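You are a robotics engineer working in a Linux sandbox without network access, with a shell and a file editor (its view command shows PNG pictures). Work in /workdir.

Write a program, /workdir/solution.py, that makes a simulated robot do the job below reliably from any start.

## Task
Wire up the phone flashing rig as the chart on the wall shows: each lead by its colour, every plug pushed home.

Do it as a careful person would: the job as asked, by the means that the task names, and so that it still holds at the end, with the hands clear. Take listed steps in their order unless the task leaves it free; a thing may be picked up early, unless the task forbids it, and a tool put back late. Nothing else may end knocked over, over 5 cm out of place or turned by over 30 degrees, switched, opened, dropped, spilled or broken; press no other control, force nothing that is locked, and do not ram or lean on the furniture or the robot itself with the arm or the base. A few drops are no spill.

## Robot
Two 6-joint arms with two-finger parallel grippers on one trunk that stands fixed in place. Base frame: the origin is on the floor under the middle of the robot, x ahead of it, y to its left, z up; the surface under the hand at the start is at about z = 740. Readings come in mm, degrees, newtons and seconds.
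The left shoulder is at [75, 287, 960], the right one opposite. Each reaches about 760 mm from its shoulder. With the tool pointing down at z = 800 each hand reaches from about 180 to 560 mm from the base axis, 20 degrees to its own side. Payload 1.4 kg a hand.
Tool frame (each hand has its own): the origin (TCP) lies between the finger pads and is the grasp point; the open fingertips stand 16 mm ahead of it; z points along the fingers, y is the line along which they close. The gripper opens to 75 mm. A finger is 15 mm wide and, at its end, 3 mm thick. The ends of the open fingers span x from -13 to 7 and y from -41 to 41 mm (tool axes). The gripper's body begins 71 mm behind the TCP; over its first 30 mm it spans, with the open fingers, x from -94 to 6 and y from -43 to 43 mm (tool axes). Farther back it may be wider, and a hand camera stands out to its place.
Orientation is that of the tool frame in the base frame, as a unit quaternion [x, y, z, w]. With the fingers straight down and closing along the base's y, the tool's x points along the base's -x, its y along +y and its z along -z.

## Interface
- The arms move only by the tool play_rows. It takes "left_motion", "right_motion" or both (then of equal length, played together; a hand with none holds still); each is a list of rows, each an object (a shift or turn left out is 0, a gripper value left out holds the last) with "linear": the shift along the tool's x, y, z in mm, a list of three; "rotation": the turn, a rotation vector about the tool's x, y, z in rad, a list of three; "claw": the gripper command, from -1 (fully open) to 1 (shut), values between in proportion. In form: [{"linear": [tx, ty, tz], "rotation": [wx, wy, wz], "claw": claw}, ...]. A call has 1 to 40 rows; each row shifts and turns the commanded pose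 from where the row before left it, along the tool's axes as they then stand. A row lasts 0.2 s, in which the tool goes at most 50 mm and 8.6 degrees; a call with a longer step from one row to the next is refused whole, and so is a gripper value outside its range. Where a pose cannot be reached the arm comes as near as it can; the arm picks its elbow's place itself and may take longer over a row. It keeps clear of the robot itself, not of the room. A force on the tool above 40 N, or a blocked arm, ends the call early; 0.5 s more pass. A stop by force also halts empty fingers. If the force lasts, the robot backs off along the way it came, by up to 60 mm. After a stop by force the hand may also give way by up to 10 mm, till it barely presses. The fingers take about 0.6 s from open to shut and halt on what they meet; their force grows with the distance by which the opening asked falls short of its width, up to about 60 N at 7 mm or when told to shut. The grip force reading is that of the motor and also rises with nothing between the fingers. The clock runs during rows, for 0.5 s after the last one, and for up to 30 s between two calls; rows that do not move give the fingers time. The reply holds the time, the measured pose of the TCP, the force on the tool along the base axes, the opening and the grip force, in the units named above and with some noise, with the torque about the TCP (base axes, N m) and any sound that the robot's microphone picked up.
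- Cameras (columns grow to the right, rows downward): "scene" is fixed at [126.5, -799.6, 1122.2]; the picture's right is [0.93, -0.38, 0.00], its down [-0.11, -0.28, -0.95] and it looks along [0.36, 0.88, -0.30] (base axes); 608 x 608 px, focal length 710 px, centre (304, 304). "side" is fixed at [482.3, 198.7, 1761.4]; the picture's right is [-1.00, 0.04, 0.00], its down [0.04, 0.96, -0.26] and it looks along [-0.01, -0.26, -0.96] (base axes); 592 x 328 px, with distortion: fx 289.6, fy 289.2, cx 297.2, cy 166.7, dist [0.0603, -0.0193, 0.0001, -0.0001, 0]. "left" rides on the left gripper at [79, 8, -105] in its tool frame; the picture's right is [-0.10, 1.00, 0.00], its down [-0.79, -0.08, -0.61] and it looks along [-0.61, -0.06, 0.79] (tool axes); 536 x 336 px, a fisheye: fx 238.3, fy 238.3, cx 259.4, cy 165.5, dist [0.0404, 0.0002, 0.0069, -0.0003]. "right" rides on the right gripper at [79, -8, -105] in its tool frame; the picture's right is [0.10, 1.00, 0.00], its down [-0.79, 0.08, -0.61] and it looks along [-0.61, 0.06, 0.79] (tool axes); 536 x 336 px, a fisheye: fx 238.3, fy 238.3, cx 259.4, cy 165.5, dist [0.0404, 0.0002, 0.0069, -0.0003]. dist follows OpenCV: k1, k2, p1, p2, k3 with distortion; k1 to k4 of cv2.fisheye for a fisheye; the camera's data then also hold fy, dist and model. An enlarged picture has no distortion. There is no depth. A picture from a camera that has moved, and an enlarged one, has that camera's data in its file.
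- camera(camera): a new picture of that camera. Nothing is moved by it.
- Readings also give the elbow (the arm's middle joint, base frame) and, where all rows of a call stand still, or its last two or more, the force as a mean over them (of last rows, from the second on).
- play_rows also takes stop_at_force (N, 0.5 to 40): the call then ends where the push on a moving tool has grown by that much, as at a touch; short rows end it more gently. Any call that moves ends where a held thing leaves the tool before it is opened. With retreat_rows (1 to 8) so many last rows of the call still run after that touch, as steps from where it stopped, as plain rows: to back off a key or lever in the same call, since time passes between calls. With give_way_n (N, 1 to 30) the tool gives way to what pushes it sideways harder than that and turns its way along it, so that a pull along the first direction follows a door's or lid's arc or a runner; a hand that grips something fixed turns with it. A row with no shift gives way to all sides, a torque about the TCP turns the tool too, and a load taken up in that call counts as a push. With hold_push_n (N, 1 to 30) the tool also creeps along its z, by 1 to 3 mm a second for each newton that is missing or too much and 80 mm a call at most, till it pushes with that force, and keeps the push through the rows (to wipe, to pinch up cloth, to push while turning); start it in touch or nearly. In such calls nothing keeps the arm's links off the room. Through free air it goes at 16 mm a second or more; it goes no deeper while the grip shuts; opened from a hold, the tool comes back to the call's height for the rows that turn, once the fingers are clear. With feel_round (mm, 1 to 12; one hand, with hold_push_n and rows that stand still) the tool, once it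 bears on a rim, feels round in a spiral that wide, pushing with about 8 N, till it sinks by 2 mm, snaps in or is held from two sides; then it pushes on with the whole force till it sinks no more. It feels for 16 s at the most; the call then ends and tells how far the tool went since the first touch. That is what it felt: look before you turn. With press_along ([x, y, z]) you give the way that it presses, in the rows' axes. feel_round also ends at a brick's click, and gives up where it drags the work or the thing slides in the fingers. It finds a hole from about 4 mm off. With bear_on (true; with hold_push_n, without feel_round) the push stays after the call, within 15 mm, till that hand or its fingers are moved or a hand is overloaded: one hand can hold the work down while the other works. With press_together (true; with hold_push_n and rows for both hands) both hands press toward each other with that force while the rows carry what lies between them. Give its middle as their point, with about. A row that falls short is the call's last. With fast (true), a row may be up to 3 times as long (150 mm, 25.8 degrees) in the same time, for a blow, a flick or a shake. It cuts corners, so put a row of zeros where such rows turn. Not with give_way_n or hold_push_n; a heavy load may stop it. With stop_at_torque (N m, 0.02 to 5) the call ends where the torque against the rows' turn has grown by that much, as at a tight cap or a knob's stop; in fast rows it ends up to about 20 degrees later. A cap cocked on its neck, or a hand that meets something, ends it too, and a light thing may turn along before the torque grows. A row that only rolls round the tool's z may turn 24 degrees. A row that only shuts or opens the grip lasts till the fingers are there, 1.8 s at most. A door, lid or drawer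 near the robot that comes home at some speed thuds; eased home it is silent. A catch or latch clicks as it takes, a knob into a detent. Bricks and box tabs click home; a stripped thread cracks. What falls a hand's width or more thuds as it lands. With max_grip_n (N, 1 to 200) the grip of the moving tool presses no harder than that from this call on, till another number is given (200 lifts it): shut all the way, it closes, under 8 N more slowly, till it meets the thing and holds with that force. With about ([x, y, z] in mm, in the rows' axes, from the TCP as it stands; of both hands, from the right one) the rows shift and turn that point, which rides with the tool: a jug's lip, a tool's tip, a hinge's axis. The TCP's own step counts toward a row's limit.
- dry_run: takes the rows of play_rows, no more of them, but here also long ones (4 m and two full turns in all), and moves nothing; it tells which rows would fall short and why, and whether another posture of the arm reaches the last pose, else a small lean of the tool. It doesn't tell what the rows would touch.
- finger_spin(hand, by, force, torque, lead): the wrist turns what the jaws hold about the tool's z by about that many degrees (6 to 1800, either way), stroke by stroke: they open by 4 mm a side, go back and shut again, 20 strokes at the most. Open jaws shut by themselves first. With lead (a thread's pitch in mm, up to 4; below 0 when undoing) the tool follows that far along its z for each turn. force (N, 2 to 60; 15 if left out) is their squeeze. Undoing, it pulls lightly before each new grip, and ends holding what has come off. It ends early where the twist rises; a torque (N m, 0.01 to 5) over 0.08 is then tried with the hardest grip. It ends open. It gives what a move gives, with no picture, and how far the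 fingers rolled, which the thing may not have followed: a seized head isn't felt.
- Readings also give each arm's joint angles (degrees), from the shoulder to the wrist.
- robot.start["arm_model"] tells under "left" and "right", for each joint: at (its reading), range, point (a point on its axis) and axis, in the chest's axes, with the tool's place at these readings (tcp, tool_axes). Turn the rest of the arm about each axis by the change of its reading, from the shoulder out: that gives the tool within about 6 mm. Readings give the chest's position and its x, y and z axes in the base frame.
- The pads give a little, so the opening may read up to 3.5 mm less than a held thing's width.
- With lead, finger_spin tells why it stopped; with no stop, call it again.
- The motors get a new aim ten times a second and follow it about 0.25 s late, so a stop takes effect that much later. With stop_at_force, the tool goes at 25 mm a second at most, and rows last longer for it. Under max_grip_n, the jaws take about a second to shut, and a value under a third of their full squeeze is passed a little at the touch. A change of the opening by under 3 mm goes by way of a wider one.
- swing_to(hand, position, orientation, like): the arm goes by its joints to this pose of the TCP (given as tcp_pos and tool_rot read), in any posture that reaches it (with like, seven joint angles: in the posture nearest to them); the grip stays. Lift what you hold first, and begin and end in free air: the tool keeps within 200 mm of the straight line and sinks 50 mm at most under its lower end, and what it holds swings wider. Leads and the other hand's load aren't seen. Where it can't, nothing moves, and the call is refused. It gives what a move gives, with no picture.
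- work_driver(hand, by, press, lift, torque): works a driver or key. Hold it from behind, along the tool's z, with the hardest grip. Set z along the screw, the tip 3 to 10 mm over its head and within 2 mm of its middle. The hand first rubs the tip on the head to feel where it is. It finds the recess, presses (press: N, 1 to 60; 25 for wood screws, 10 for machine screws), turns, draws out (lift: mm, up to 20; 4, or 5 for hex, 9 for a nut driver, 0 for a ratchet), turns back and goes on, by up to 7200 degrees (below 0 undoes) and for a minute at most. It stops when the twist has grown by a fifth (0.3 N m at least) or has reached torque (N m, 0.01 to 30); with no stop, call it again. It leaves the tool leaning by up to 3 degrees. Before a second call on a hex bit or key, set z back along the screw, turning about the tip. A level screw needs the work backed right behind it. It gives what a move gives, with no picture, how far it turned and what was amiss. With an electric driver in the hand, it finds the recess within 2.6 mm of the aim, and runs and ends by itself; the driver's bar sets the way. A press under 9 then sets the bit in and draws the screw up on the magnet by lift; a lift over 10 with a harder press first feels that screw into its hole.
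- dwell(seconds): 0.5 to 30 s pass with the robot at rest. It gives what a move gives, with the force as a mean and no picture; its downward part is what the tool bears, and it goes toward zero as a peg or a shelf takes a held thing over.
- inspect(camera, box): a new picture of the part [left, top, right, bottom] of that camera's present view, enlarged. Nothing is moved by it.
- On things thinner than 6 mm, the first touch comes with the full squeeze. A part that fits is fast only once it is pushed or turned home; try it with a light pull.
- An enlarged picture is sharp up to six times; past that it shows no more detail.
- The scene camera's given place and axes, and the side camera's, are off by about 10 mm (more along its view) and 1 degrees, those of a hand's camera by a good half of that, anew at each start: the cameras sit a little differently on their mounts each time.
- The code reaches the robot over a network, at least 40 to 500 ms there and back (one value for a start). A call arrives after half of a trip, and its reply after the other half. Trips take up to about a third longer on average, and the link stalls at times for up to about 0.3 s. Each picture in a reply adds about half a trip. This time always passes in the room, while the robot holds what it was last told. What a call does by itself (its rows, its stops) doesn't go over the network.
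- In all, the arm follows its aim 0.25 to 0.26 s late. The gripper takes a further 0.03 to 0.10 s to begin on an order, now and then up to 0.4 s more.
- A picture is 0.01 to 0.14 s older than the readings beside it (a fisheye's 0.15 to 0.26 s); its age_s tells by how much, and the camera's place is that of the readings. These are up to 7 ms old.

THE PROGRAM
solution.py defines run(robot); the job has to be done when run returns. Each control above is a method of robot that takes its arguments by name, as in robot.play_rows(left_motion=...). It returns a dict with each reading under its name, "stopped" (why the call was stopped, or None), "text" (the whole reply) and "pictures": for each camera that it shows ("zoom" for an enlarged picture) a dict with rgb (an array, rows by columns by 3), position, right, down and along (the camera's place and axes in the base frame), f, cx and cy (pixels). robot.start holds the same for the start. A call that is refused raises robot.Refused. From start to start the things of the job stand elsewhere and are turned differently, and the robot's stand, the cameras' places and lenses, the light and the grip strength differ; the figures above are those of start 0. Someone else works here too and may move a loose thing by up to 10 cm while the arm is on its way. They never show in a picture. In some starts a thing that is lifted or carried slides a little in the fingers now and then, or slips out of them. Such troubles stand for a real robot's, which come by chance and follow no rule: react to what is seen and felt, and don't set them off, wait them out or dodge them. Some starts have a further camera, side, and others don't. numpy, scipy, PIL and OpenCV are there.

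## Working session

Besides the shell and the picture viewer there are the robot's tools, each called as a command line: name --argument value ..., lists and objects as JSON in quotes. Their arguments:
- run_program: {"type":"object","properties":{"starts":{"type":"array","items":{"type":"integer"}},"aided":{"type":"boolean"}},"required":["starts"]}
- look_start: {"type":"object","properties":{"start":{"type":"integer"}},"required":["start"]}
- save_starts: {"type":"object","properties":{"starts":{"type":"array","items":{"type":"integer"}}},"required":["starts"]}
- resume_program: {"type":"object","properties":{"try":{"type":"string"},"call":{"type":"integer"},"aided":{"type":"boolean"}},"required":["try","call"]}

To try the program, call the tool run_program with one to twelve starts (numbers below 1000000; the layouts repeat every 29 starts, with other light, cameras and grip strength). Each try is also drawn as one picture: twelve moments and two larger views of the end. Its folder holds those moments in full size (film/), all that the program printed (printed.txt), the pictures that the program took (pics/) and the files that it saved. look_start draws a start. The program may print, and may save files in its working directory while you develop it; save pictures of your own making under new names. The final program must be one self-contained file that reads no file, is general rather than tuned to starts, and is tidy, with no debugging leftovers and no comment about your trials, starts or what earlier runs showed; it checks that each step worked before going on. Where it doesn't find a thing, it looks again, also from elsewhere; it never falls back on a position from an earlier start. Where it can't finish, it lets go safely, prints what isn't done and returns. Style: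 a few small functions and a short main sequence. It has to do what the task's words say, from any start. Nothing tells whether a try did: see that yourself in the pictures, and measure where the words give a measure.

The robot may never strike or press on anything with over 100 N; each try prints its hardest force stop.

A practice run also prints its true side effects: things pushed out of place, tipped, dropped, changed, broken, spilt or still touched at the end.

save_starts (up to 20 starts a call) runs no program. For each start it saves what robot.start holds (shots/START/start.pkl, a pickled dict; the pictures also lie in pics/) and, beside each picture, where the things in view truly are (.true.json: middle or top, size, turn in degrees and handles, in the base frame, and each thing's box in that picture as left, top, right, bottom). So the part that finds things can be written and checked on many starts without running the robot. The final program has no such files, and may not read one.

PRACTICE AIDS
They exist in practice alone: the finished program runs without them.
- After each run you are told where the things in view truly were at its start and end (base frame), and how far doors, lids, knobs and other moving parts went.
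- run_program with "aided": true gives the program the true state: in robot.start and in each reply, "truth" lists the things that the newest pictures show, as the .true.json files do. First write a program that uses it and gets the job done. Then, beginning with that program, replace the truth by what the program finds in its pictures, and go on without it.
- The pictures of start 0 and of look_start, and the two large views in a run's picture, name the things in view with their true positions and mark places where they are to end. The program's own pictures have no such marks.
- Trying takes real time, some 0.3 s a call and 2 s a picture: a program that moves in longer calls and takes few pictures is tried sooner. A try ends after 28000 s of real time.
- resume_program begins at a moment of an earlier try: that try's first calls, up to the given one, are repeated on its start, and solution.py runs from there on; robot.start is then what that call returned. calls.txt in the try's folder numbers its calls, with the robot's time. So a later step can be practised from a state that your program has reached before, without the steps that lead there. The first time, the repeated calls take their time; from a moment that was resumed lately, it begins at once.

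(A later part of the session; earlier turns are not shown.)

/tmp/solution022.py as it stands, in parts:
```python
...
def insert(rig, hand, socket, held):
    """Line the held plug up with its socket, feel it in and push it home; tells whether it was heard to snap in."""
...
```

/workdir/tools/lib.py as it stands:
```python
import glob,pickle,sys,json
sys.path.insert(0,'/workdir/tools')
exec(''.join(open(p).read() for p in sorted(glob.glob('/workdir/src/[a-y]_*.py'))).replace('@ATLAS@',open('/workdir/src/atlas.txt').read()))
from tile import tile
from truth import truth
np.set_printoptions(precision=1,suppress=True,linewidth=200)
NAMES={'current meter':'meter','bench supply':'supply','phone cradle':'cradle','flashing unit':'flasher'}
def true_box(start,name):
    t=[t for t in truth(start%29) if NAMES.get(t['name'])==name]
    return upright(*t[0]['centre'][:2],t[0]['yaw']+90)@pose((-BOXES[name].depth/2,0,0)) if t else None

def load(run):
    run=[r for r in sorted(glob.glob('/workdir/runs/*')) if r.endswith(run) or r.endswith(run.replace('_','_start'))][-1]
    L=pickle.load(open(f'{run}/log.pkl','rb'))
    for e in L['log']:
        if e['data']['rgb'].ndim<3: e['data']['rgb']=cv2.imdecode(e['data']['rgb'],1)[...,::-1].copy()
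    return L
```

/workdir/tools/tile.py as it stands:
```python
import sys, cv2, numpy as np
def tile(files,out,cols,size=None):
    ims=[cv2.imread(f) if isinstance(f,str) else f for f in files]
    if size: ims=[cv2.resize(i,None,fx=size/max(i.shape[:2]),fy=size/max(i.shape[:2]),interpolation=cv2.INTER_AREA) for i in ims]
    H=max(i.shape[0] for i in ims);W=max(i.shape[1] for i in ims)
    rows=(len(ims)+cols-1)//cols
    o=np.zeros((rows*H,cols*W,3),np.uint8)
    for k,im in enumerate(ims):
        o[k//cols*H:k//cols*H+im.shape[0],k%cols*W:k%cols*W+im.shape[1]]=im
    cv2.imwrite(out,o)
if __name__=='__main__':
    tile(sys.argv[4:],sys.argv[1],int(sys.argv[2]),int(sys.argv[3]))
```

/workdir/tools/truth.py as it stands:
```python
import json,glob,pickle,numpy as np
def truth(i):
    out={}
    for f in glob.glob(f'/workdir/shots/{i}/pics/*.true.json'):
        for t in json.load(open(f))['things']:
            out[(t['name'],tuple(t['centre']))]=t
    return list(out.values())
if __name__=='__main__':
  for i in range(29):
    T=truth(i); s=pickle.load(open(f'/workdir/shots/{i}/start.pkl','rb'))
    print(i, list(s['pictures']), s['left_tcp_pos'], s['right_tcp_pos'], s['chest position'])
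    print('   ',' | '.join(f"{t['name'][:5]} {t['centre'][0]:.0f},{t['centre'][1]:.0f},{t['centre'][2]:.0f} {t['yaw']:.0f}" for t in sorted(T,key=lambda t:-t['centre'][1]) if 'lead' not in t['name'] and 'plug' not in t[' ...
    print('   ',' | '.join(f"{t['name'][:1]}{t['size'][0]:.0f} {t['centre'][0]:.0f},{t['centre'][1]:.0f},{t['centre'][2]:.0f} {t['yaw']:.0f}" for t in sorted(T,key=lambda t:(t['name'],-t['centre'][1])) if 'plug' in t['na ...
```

```bash
cd /workdir && cat src/c_face.py src/d_calib.py src/y_log.py; python3 tools/story.py 024
```

```text
# ---------------------------------------------------------------- seeing the boxes
# A box's frame lies at the foot of its front panel, in the middle: x into the box, y to the left, z up.
PANEL_MIDDLE = np.array([0, 0, 55])


def panel_grid(scale, side=0, rim=0):
    """The points of a panel's picture at so many px a mm, with margins in mm."""
    y, z = np.meshgrid(70 + side - (np.arange(round((140 + 2 * side) * scale)) + 0.5) / scale,
                       110 + rim - (np.arange(round((92 + 2 * rim) * scale)) + 0.5) / scale)
    return np.dstack([0 * y, y, z])


def detail(grey, scale):
    grey = grey.astype(np.float32)
    return cv2.GaussianBlur(grey, (0, 0), max(0.6, 0.25 * scale)) - cv2.GaussianBlur(grey, (0, 0), 2.5 * scale)


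def seen_print(picture, place, grid, scale):
    return detail(np.log(picture.sample(apply(place, grid))[..., :2].mean(2) + 25), scale)


def known_print(name, scale):
    ink = np.float32([0, 1, 0.6])[PANELS[name]] * BOXES[name].ink
    return detail(cv2.resize(ink, None, fx=scale / 2, fy=scale / 2,
                             interpolation=cv2.INTER_AREA if scale < 2 else cv2.INTER_LINEAR), scale)


def search_panel(picture, name, guess, side, rim, variants):
    """Slide a panel's print over the picture, on planes near the guess; gives the best match and its pose."""
    rows, columns = np.nonzero(PANELS[name])
    top, left = rows.min() // 2, columns.min() // 2
    template = known_print(name, 1)[top:rows.max() // 2 + 1, left:columns.max() // 2 + 1]
    grid, best = panel_grid(1, side, rim), (0, guess)
    sight = apply(guess, PANEL_MIDDLE) - picture.pose[:3, 3]
    for farther, roll, yaw in variants:
        place = shifted(guess, sight * farther / sight[0]) @ pose(PANEL_MIDDLE, (roll, 0, yaw)) @ pose(-PANEL_MIDDLE)
        scores = cv2.matchTemplate(seen_print(picture, place, grid, 1), template, cv2.TM_CCOEFF_NORMED)
        _, score, _, (column, row) = cv2.minMaxLoc(scores[top:top + 2 * rim + 1, left:left + 2 * side + 1])
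        if score > best[0]:
            best = score, place @ pose((0, side - column, rim - row))
    return best


def patch_corners(name, template):
    """Where the print has 12 mm squares with edges both ways."""
    strength = cv2.cornerMinEigenVal(template, 40)
    trim = cv2.dilate(np.uint8(PANELS[name] == 2), np.ones((25, 25), np.uint8))
    return [(row - 24, column - 24) for row in range(24, 345, 16) for column in range(24, 537, 24)
            if strength[row, column] > 0.08 * strength.max() and not trim[row // 2, column // 2]]


def match_patches(picture, place, template, corners, reach):
    """Points of the print, and the pixels at which the picture shows them."""
    seen, pairs = seen_print(picture, place, panel_grid(4, reach, reach), 4), []
    for row, column in corners:
        scores = cv2.matchTemplate(seen[row:row + 48 + 8 * reach, column:column + 48 + 8 * reach],
                                   template[row:row + 48, column:column + 48], cv2.TM_CCOEFF_NORMED)
        _, score, _, (x, y) = cv2.minMaxLoc(scores)
        if score > 0.7 and 0 < min(x, y) and max(x, y) < 8 * reach:
            fine = [(a - c) / (2 * (a - 2 * b + c) - 1e-9) for a, b, c in (scores[y, x - 1:x + 2], scores[y - 1:y + 2, x])]
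            point = np.array([0, 64 - column / 4, 104 - row / 4])
            pairs.append((point, point + (0, reach - (x + fine[0]) / 4, reach - (y + fine[1]) / 4)))
    points, found = np.reshape(pairs, (-1, 2, 3)).transpose(1, 0, 2)
    return points, picture.project(apply(place, found))


def fit_panel(picture, name, guess, doubt, reaches=(4, 2, 1)):
    """The box's pose from its print, or None. The guess's turn is trusted to within doubt degrees."""
    template, place = known_print(name, 4), guess
    corners = patch_corners(name, template)
    px_per_mm = picture.data['f'] / np.linalg.norm(guess[:3, 3] - picture.pose[:3, 3])
    for reach in reaches:
        points, pixels = match_patches(picture, place, template, corners, reach)
        if len(points) < 8:
            return None

        def misses(six):
            return (picture.project(apply(guess @ nudge(six), points)) - pixels).ravel() / (0.15 * px_per_mm)
        six, left = settle(misses, twist(inverse(guess) @ place), [100] * 3 + [doubt] * 3)
        place = guess @ nudge(six)
    good = np.hypot(*left.reshape(-1, 2).T) < 2
    picture.note = (int(good.sum()), len(points), len(corners))
    return place if good.sum() >= max(8, 0.6 * len(points)) and np.ptp(points[good, 1]) > 20 else None


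def find_panel(picture, name, guess, spread):
    """A rough pose of a box that stands within about spread mm of the guess, or None."""
    depths = [x for x in range(-72, 73, 12) if abs(x) <= spread]
    score, place = search_panel(picture, name, guess, spread + 10, 45, product(depths, (-4, 0, 4), (-12, 0, 12)))
    for size in (1, 0.5):
        steps = [(-size * step, 0, size * step) for step in (7, 2, 6)]
        score, place = search_panel(picture, name, place, 10, 10, product(*steps))
    picture.score = score
    return place if score > 0.45 else None


def panel_outline(name, place, margin):
    half, top = BOXES[name].width / 2 + margin, BOXES[name].height + margin
    return apply(place, [(0, y, z) for y in (-half, half) for z in (15 - margin, top)])


# ---------------------------------------------------------------- calibration
FINGERTIPS = np.array([[3.5, -41.4, 16.0], [3.5, 41.4, 16.0]])
Sighting = namedtuple('Sighting', 'hand joints slack name box')


def rest(hand):
    hand.travel(aimed((370, 400 * hand.sign, 960), 20 * hand.sign, 50))


def see_fingertips(hand):
    """Where the open fingertips show in the hand's camera, against two stretches of wall: x/z and y/z of each."""
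    greys = []
    for yaw, tilt in ((15, 60), (30, 70)):
        hand.move(aimed((380, 400 * hand.sign, 980), yaw * hand.sign, tilt))
        picture = hand.picture(hand.enlarge((160, 70, 360, 270)))
        log('tips', hand, picture)
        greys.append(cv2.GaussianBlur(picture.rgb.max(2), (0, 0), 1))
    grey = np.max(greys, axis=0)
    _, labels, stats, _ = cv2.connectedComponentsWithStats(np.uint8(grey < 0.55 * np.percentile(grey, 70)))
    fingers = np.isin(labels, [i for i in np.unique(labels[-1]) if i and stats[i, cv2.CC_STAT_AREA] > 3000])
    tops = np.where(fingers.any(0), fingers.argmax(0), len(grey))
    tips = []
    for columns in np.array_split(np.arange(len(tops)), 2):
        top = tops[columns].min()
        tips.append((columns[tops[columns] <= top + 2].mean(), top))
    return (np.array(tips) - (picture.data['cx'], picture.data['cy'])) / picture.data['f']


def sight_box(hand, name, guess, spread):
    """Look closely at a box's panel; gives its pose, or None."""
    picture = hand.zoom(panel_outline(name, guess, spread / 2 + 10))
    rough = find_panel(picture, name, guess, spread)
    place = None if rough is None else fit_panel(picture, name, rough, 15)
    log('sight', hand, picture, name, place)
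    return place


def view_of(box, yaw=0, tilt=50, lean=0):
    """A pose from which the panel shows just below the fingertips."""
    return box @ aimed(PANEL_MIDDLE, yaw, tilt, lean) @ pose((-9, 0, -120))


def level(place):
    return upright(place[0, 3], place[1, 3], heading(place))


def calibrate(hands, sightings, boxes):
    """Fit the joints' offsets, the cameras' mounts and the boxes' places to all that was seen."""
    names, middle = sorted({s.name for s in sightings}), pose(PANEL_MIDDLE)

    def misses(values):
        places = {name: upright(*three) for name, three in zip(names, values[24:].reshape(-1, 3))}
        parts = []
        for hand, own in zip(hands, values[:24].reshape(2, 12)):
            mount = hand.nominal_mount @ nudge(own)
            tips = apply(inverse(mount), FINGERTIPS)
            parts.append((tips[:, :2] / tips[:, 2:] - hand.tips).ravel() / 0.002)
            for s in (s for s in sightings if s.hand is hand):
                seen = hand.forward(s.joints + own[6:])[0] @ s.slack @ mount @ s.box
                parts.append(twist(inverse(places[s.name] @ middle) @ seen @ middle) / (2.5, 3, 2, 0.5, 0.7, 0.5))
        return np.concatenate(parts)
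    start = [(*twist(inverse(hand.nominal_mount) @ hand.mount), *hand.offsets) for hand in hands]
    start += [(*boxes[name][:2, 3], heading(boxes[name])) for name in names]
    doubts = [9, 9, 9, 0.8, 0.8, 0.8, 1, 1.2, 1.2, 5, 3, 3] * 2 + [1e4] * 3 * len(names)
    values, left = settle(misses, np.concatenate(start), doubts, 4)
    for hand, own in zip(hands, values[:24].reshape(2, 12)):
        hand.mount, hand.offsets = hand.nominal_mount @ nudge(own), own[6:]
    boxes.update({name: upright(*three) for name, three in zip(names, values[24:].reshape(-1, 3))})


def search_boxes(hand, names):
    """Rough poses of these boxes, from wide pictures."""
    found = {}
    for y in (130, 30, 230):
        hand.move(aimed((380, y * hand.sign, 900), 0, 50))
        picture = hand.look()
        for name in set(names) - set(found):
            place = find_panel(picture, name, upright(500, 255 - 170 * list(BOXES).index(name), 0), 180)
            if place is not None:
                found[name] = level(place)
        if len(found) == len(names):
            return found
    raise Trouble(f'the {" and the ".join(set(names) - set(found))} could not be found')


def survey(hands):
    """Find the four boxes, and calibrate both arms on them."""
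    views = ((1, 0, 50, 0, 0), (0, 0, 50, 0, 0), (0, 30, 45, 15, 0), (0, -25, 38, -15, 0), (0, 0, 45, 0, 90),
             (1, -30, 55, 10, 0), (1, 25, 45, -15, 0), (2, -15, 45, 0, 0), (1, -10, 35, 0, 70))
    boxes, sightings = {}, []
    for hand in hands:
        hand.tips = see_fingertips(hand)
    calibrate(hands, sightings, boxes)
    for hand in hands:
        names = list(BOXES)[::hand.sign][:3]
        boxes.update(search_boxes(hand, [name for name in names if name not in boxes]))
        for index, yaw, tilt, lean, back in views:
            name = names[index]
            hand.move(view_of(boxes[name], yaw * hand.sign, tilt, lean * hand.sign) @ pose((0, 0, -back)))
            place = sight_box(hand, name, boxes[name], 36)
            if place is not None:
                slack = inverse(hand.forward(hand.joints())[0]) @ hand.read_pose()
                sightings.append(Sighting(hand, hand.joints(), slack, name, inverse(hand.pose() @ hand.mount) @ place))
                calibrate(hands, sightings, boxes)
        rest(hand)
    return boxes



import time
T0 = time.time()
LOG = []
CALLS = [0]


class Counted:
    def __init__(self, robot):
        self.robot, self.start, self.Refused, self.t, self.limit = robot, robot.start, robot.Refused, 0, 1500

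    def clock(self):
        import time
        return f't={self.t} real={time.time() - T0:.0f} cpu={time.process_time():.0f}'

    def __getattr__(self, name):
        def call(**options):
            CALLS[0] += 1
            if self.t > self.limit: raise TimeoutError('dev time limit')
            reply = getattr(self.robot, name)(**options)
            self.t = reply.get('t', self.t)
            if reply.get('stopped') and 'sank' not in reply['stopped']: note('STOP', CALLS[0], reply['stopped'][:110])
            if reply.get('heard') and 'feel_round' not in options: note('HEARD', CALLS[0], reply['heard'])
            return reply
        return call


def log(tag, hand, picture, *more):
    more = tuple(m.label if isinstance(m, Socket) else m for m in more)
    LOG.append(dict(tag=tag, side=hand.side, data=dict(picture.data, rgb=cv2.imencode('.jpg', picture.rgb[..., ::-1], [cv2.IMWRITE_JPEG_QUALITY, 98, cv2.IMWRITE_JPEG_SAMPLING_FACTOR, cv2.IMWRITE_JPEG_SAMPLING_FACTOR_444])[1]), pose=picture.pose, joints=picture.joints, tool=picture.tool, call=CALLS[0], truth=hand.reply.get('truth'),
                    true=hand.pose(), gap=hand.reading('finger_gap'), more=more, note=getattr(picture, 'note', None), score=getattr(picture, 'score', None)))
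    if tag not in ('tips', 'sight', 'panel', 'over'): note(f'[{len(LOG) - 1} {tag}]')


def checkpoint(rig, **more):
    import pickle
    if 'socket' in more: more['socket'] = more['socket'][0]
    pickle.dump(dict(cal=[(h.mount, h.offsets) for h in rig.hands], boxes=rig.boxes,
                     filled={s.label: v for s, v in rig.filled.items()}, hints=rig.hints, **more), open(f'cp{CALLS[0]}.pkl', 'wb'))
    note(f'[cp{CALLS[0]}]')


def restore(robot, run, call):
    import pickle
    D = pickle.load(open(f'/workdir/runs/{run}/cp{call}.pkl', 'rb'))
    robot = Counted(robot)
    robot.start, CALLS[0] = pickle.load(open(f'/workdir/runs/{run}/log.pkl', 'rb'))['start'], call
    hands = Hand(robot, 'left'), Hand(robot, 'right')
    reply = robot.dwell(seconds=.5)
    for h, (m, o) in zip(hands, D['cal']):
        h.mount, h.offsets, h.reply = m, o, reply
    rig = Rig(hands, D['boxes'])
    rig.filled, rig.hints = {s: D['filled'][s.label] for s in CHART if s.label in D['filled']}, D['hints']
    if 'socket' in D: D['socket'] = [s for s in CHART if s.label == D['socket']][0]
    if 'hand' in D: D['hand'] = hands[D['hand'] == 'right']
    return rig, D


def dump(robot, **more):
    import pickle
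    pickle.dump(dict(log=LOG, start=robot.start, **more), open('log.pkl', 'wb'))


def note(*what):
    with np.printoptions(precision=1, suppress=True, linewidth=220), open('notes.txt', 'a') as file:
        print(*[round(float(w), 2) if isinstance(w, (float, np.floating)) else w for w in what], file=file, end=' ' if str(what[0])[0] == '[' and len(what) == 1 and isinstance(what[0], str) else '\n')

## 5 | OUT@105 s | IN@177 s | DC@231 s | BATTERY@296 s | POWER@362 s | DATA@424 p s | PHONE@510 p s | USB@582 SANK s16 | check@661 => OK
## 7 | OUT@111 s | IN@165 s | DC@227 p s | BATTERY@312 s | POWER@372 s | DATA@436 F ent(True,0.99,-1.1,-14.93) s | PHONE@563 p F ent(True,4.95,1.87,-12.02) F ent(True,3.89,-2.59,-13.44) !plug would not go in | PHONE@717 relayL s | USB@826 p s | check@895 BATTERY:0.62/0.88 DC:2.06/0.91 reseat DC:0.9/0.9 OUT:1.14/0.87 reseat IN:1.52/0.87 reseat => OK
## 14 | OUT@108 s | IN@159 p s | DC@222 s | BATTERY@288 s | POWER@354 s | DATA@423 p s | PHONE@496 p F ent(True,6.01,4.42,-9.96) s | USB@618 SANK s10 | check@698 USB:1.29/0.9 reseat => OK
## 17 | OUT@120 s | IN@184 relayL 40N s | DC@303 p s | BATTERY@405 p s | POWER@486 relayL relayL relayL !its plug lies out of reach | POWER@672 relayL relayL relayL !its plug lies out of reach | POWER@843 relayL relayL norelay !its plug lies out of reach | DATA@969 relayB p s | PHONE@1102 s | USB@1184 p s | check@1260 | POWER@1377 norelay !its plug lies out of reach | POWER@1404 norelay !its plug lies out of reach | POWER@1425 relayL norelay !its plug lies out of reach | check@1502 => Stopped: dev time limit
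Not done: white lead to flasher POWER.
## 18 | OUT@108 s | IN@160 p s | DC@226 s | BATTERY@314 s | POWER@379 s | DATA@443 s | PHONE@505 p s | USB@577 F ent(True,7.46,3.29,-12.38) F ent(True,5.63,1.01,-7.98) !plug would not go in | USB@726 !gap | USB@801 relayL F ent(True,7.94,5.29,-1.2) F ent(True,6.22,3.74,-2.57) !plug would not go in | check@1018 DC:1.55/0.91 reseat IN:0.9/0.78 reseat IN:1.79/0.83 reseat IN:2.03/0.8 | USB@1211 relayL !gap | USB@1343 relayL !gap | USB@1472 => Stopped: dev time limit
Not done: red lead to meter IN, white lead to supply USB.
## 20 | OUT@109 s | IN@163 p s | DC@225 s | BATTERY@301 s | POWER@373 s | DATA@438 p s | PHONE@513 p s | USB@576 p s | check@677 BATTERY:1.12/0.89 reseat USB:1.16/0.91 reseat => OK
## 21 | OUT@108 s | IN@153 p s | DC@213 s | BATTERY@277 s | POWER@331 s | DATA@392 s | PHONE@446 p s | USB@532 p F ent(True,-3.64,-0.56,-15.86) F ent(True,4.59,0.19,-2.7) None:1.76/0.66 reseat None:2.27/0.88 reseat s16 | check@739 refound !cradle cannot be seen refound !cradle cannot be seen => OK
## 22 | OUT@120 p s | IN@193 s | DC@257 p s | BATTERY@352 p s | POWER@449 s | DATA@523 s | PHONE@596 relayL relayL relayL !its plug lies out of reach | PHONE@742 relayL relayL p SANK s20 | USB@912 SANK s16 | check@1005 PHONE:0.68/0.88 BATTERY:0.68/0.88 => OK
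## 23 | OUT@122 s | IN@195 p s | DC@275 s | BATTERY@363 p F ent(True,13.08,2.09,-0.35) refound None:3.93/0.89 reseat s16 | POWER@546 s | DATA@620 s | PHONE@698 p s | USB@790 s | check@870 PHONE:1.0/0.89 reseat PHONE:0.67/0.88 BATTERY:0.79/0.89 USB:0.62/0.88 => OK
## 24 | OUT@105 p s | IN@164 s | DC@215 p s | BATTERY@288 s | POWER@345 relayB s | DATA@460 p s | PHONE@529 s | USB@608 SANK s20 | check@693 USB:3.34/0.89 reseat DC:0.66/0.9 => OK
## 27 | OUT@106 s | IN@156 F ent(True,-11.5,-3.2,-13.2) s | DC@245 s | BATTERY@303 p s | POWER@371 s | DATA@430 s | PHONE@489 p s | USB@576 p s | check@644 => OK
## 28 | OUT@104 s | IN@161 p s | DC@217 p s | BATTERY@304 s | POWER@360 s | DATA@418 relayL p s | PHONE@539 p SANK s24 | USB@642 p s | check@717 PHONE:2.36/0.81 reseat USB:1.16/0.89 reseat DC:0.61/0.9 => OK
```

```bash
cd /workdir && cat tools/sec.py tools/pick.py tools/plans.py tools/replan.py; python3 tools/sec.py 024_17 IN 0 | cut -c1-260; python3 tools/sec.py 024_17 POWER 0 | cut -c1-220
```

```text
import sys,glob,re
# sec.py RUN label [nth,nth]
f=[r for r in sorted(glob.glob('/workdir/runs/*')) if r.endswith(sys.argv[1].replace('_','_start'))][-1]
S=[s for s in open(f+'/notes.txt').read().split('=====')[1:] if sys.argv[2] in s.split('\n')[0]]
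pick=[int(x) for x in sys.argv[3].split(',')] if len(sys.argv)>3 else range(len(S))
for i in pick: print('##',sys.argv[1],'\n'.join(re.sub(r' +',' ',l).replace(', ',',').replace('[ ','[')[:200] for l in S[i].splitlines() if not l.startswith('bear')))
import sys; sys.path.insert(0,'/workdir/tools')
from lib import *
ims=[]
for spec in sys.argv[3:]:
    run,idx=spec.split(':'); L=load(run)
    for i in map(int,idx.split(',')):
        e=L['log'][i]; im=np.clip(255*(e['data']['rgb']/255.)**.7,0,255).astype(np.uint8)[::-1,::-1,::-1].copy()
        cv2.putText(im,f"{run[4:]}/{i} {e['tag']}",(5,30),0,1,(255,255,0),2); ims.append(im)
tile(ims,'/workdir/view/p.png',int(sys.argv[1]),int(sys.argv[2]))
# plans.py batch label[,label] : first plan round the plug for these sockets, rgb and maps
import sys,re; sys.path.insert(0,'/workdir/tools')
from lib import *
ims=[]
for f in sorted(glob.glob(f'/workdir/runs/{sys.argv[1]}_*'),key=lambda f:int(f.split('start')[1])):
    n=int(f.split('start')[1]); L=load(f.split('/')[-1])['log']
    for lab in sys.argv[2].split(','):
        sock=[s for s in CHART if s.label.endswith(lab)][0]
        idx=[i for i,e in enumerate(L) if e['tag']=='examine' and e['more'][0]==sock.label and e['more'][1] is not None and (i+1>=len(L) or L[i+1]['tag']!='examine')]
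        for i in idx[:1]:
            plug=flat(L[i]['more'][1]); o=[e for e in L[:i] if e['tag']=='over'][-1]
            pic=Picture(o['data'],o['pose'])
            rig=Rig([], {k:true_box(n,k) for k in BOXES if true_box(n,k) is not None})
            if len(rig.boxes)<4: continue
            rig.filled={s:True for s in CHART[:CHART.index(sock)]}
            plan=Plan(pic,rig.solids(6),plug[:,3],(110,110))
            m=np.uint8(np.clip(plan.maps['white'][...,None]*(255,255,255)+plan.maps['green'][...,None]*(0,160,0)+plan.maps['red'][...,None]*(0,0,255)+plan.maps['orange'][...,None]*(0,128,255),0,255))
            im=np.concatenate([np.clip(255*(plan.rgb[...,::-1]/255.)**.7,0,255).astype(np.uint8).transpose(1,0,2)[::-1,::-1],m.transpose(1,0,2)[::-1,::-1]],1).copy()
            cv2.putText(im,f"{n} {lab} c{int(plan.clutter(COLOURS-{sock.colour},plug,-28,-8,sock.kind.width/2+10))} o{int(overhung(rig,plan,sock.colour,sock.kind,plug))}",(225,14),0,.5,(255,255,0),1); ims.append(im)
c=4
while len(ims)%c: ims.append(0*ims[0])
cv2.imwrite('/workdir/view/p.png',np.concatenate([np.concatenate(ims[i:i+c],1) for i in range(0,len(ims),c)]))
# replan.py run label nth : plan a relay offline
import sys; sys.path.insert(0,'/workdir/tools')
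from lib import *
import lib, time
lib.note=lambda *a: print(*a)
n=int(sys.argv[1].split('_')[1]); D=load(sys.argv[1]); L=D['log']
class R: start=D['start']
hands=Hand(R,'left'),Hand(R,'right')
for h,(m,o) in zip(hands,D['cal']): h.mount,h.offsets=m,o
sock=[s for s in CHART if s.label.endswith(sys.argv[2])][0]
idx=[i for i,e in enumerate(L) if e['tag']=='examine' and e['more'][0]==sock.label and e['more'][1] is not None and L[i+1]['tag']!='examine']
i=idx[int(sys.argv[3])]; plug=flat(L[i]['more'][1]); o=[e for e in L[:i] if e['tag']=='over'][-1]
boxes={k:level([e for e in L[:i] if e['tag'] in('panel','sight') and e['more'][0]==k and e['more'][1] is not None][-1]['more'][1]) for k in BOXES}
rig=Rig(hands,boxes); rig.filled={s:True for s in CHART[:CHART.index(sock)]}
pic=Picture(o['data'],o['pose']); plan=Plan(pic,rig.solids(6),(400,pic.pose[1,3]),(220,220))
print(twist(plug),{k:twist(v)[[0,1,5]] for k,v in boxes.items()}); t=time.time()
print(next(lib.relays(rig,sock,plug,plan,0),None) is not None,time.time()-t)
cv2.imwrite('/workdir/view/p.png',np.concatenate([plan.rgb[...,::-1],plan.rgb[...,::-1]*plan.seen[...,None]],0).transpose(1,0,2)[::-1,::-1])
## 024_17  meter IN t=184.0 real=455 cpu=49
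[35 examine] examine left [(0.88,11)] [448. 277.6 745.5 0.3 0.5 90.2]
way None clutter 38 over True
relay right 4.5 [-67.9 0.7 -3.2 0. 0. 4. ] Grasp(tilt=38,skew=0,lean=-12,flipped=0) to [408. 297.6 745.5 0. 0. 65.2] 12
down [-3.1 -1.3 -2.5 0.1 -0.2 -0. ] [-4.2,-4.3,3.3]
[36 down] gap 3.5 [-0.8,-0.8,2.6]
STOP 118 stopped in row 2 (right hand): the force on the tool passed its limit at 40 N (the readings are from after the
[38 examine] examine left [(0.87,11)] [388. 305.5 745.4 0.4 0.4 82.3]
way ('left',(45,0,0,0)) clutter 0 over False
[39 high] [40 low] found [4.8 1.2 0.1] guess [386.7 305.7 748.5] fit [387. 305.3 747. 2.1 0.4 82.6] 0.73
down [1. 1.1 1. -0.2 0. 0.3] [-1.5,1.0,3.0]
[41 down] gap 9.5 [-0.3,-1.1,3.7]
lifted [-106.8 38.8 21.8 0.1 0.5 72.1] [0.8,-0.3,-0.8] [0.03,0.01,0.0] 9.5
[42 lifted] way [-147.6 28.2 101.9 0.6 0.6 72. ] [-2.8,1.5,-1.0] [-0.02,-0.03,-0.05] 9.2
way [-56.2 -2. 106.8 -0.1 -2.6 0.5] [0.4,-1.1,0.3] [-0.03,0.03,0.05] 9.5
[43 above] panel [1.1 -1.2 -2.8 0.1 0.1 0. ] (72,73,92)
[45 held] [46 held] held [-0. -0.2 2.5 0. -2. 0. ] 0.72
panel [-1.1 -0.4 2.3 -0.1 -0.1 -0. ] (43,45,92)
panel [-0.6 0.2 0.4 -0. 0.1 -0. ] (45,46,92)
[cp165] near [-12.5 -0.2 -0.5 0.2 -2.3 -0. ] [-0.4,-0.3,-1.0] [-0.04,0.01,0.01] 9.2
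felt [0.5,-0.7,-1.6] snap it sank and bears again,or is held from ['uch: [7.2,1.9,2.7]']
after [-1.5 -0.1 0.7 -0.1 3.6 -1.1] [0.5,-0.7,-1.6] [0.03,0.17,0.0] 9.2
## 024_17  flasher POWER t=486.4 real=1177 cpu=62
[79 examine] examine left [(0.7,14),(0.71,17)] [378.4 212.1 744.1 -0.5 -0.7 35. ]
[81 examine] examine right [(0.87,14),(0.6,17)] [482. -4.3 743.7 0.5 -0.7 -97.4]
way None clutter 0 over False
relay left 4.5 [-36.4 -3.4 -1.4 0. 0. 20. ] Grasp(tilt=45,skew=0,lean=24,flipped=0) to [442. -4.3 743.7 0. 0. -47.4] 3
down [-1.8 1.8 -0.3 0.1 -0.6 -0.1] [-5.9,2.4,6.9]
[82 down] gap 2.0 [-3.4,1.9,3.9]
[84 examine] examine right [(0.88,14),(0.58,17)] [481.2 -2.5 743.7 0.6 -0.7 -97. ]
way None clutter 0 over False
relay left 4.5 [-46.6 -4.2 -1.4 0. 0. 12. ] Grasp(tilt=25,skew=0,lean=24,flipped=0) to [441.2 -2.5 743.7 0. 0. -47. ] 3
down [-0.6 2.3 -1. -0.1 -0.3 -0.1] [-5.0,2.2,6.8]
[85 down] gap 2.5 [-3.6,1.1,4.0]
[87 examine] examine right [(0.87,14),(0.59,17)] [481. -2.4 743.6 0.5 -0.7 -97.2]
way None clutter 0 over False
relay left 4.5 [-36.6 -2.8 -1.4 0. 0. 16. ] Grasp(tilt=45,skew=0,lean=24,flipped=0) to [441. -2.4 743.6 0. 0. -47.2] 3
down [-1.3 1. -1.6 0.1 -0.6 -0.2] [-7.1,4.0,8.5]
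eased [-1.1 2.9 -0.8 -0.3 -0.4 -0.1] [-3.0,1.7,3.2]
[88 down] gap 2.3 [-1.0,0.3,3.1]
[90 examine] examine right [(0.82,14),(0.6,17)] [481.7 -2. 743.8 0.4 -0.7 -97.3]
way None clutter 0 over False
TROUBLE its plug lies out of reach
```

```bash
cd /workdir && ls runs | tail -30; ls runs/024_start17; cat tools/lib.py | head -60
```

```text
021_start4
021_start6
021_start7
022_start0
022_start10
022_start11
022_start13
022_start14
022_start17
022_start2
022_start20
022_start26
022_start5
022_start7
022_start8
023_start0
023_start2
023_start26
024_start14
024_start17
024_start18
024_start20
024_start21
024_start22
024_start23
024_start24
024_start27
024_start28
024_start5
024_start7
calls.txt
film
film.png
log.pkl
notes.txt
pics
printed.txt
solution.py
import glob,pickle,sys,json
sys.path.insert(0,'/workdir/tools')
exec(''.join(open(p).read() for p in sorted(glob.glob('/workdir/src/[a-y]_*.py'))).replace('@ATLAS@',open('/workdir/src/atlas.txt').read()))
from tile import tile
from truth import truth
np.set_printoptions(precision=1,suppress=True,linewidth=200)
NAMES={'current meter':'meter','bench supply':'supply','phone cradle':'cradle','flashing unit':'flasher'}
def true_box(start,name):
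    t=[t for t in truth(start%29) if NAMES.get(t['name'])==name]
    return upright(*t[0]['centre'][:2],t[0]['yaw']+90)@pose((-BOXES[name].depth/2,0,0)) if t else None

def load(run):
    run=[r for r in sorted(glob.glob('/workdir/runs/*')) if r.endswith(run) or r.endswith(run.replace('_','_start'))][-1]
    L=pickle.load(open(f'{run}/log.pkl','rb'))
    for e in L['log']:
        if e['data']['rgb'].ndim<3: e['data']['rgb']=cv2.imdecode(e['data']['rgb'],1)[...,::-1].copy()
    return L
```

```bash
cd /workdir && cat > tools/tags.py <<'E'
import sys; sys.path.insert(0,'/workdir/tools')
from lib import *
L=load(sys.argv[1])['log']; a,b=int(sys.argv[2]),int(sys.argv[3])
print(' '.join(f"{i}:{e['tag']}{'' if e['tag']!='over' else str(np.int32(e['true'][:2,3]))}" for i,e in enumerate(L) if a<=i<=b and e['tag'] not in('panel',)))
E
python3 tools/tags.py 024_17 20 95; python3 tools/pick.py 3 600 024_17:34,37,49,62,78,80,82,85,88
```

```text
20:sight 21:sight 22:over[429 379] 23:examine 24:high 25:low 26:down 27:lifted 28:above 30:held 31:held 34:over[441 269] 35:examine 36:down 37:over[406 299] 38:examine 39:high 40:low 41:down 42:lifted 43:above 45:held 46:held 49:over[388 302] 50:over[422  37] 51:over[ 431 -152] 52:examine 53:high 54:low 55:part 56:down 57:lifted 58:above 60:held 61:held 64:over[ 429 -192] 65:over[ 300 -189] 66:examine 67:high 68:low 69:part 70:down 71:lifted 72:above 74:held 75:held 78:over[370 185] 79:examine 80:over[432 -31] 81:examine 82:down 83:over[433 -34] 84:examine 85:down 86:over[432 -30] 87:examine 88:down 89:over[431 -27] 90:examine 91:over[432 -29] 92:examine 93:down 94:over[432 -31] 95:examine
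```

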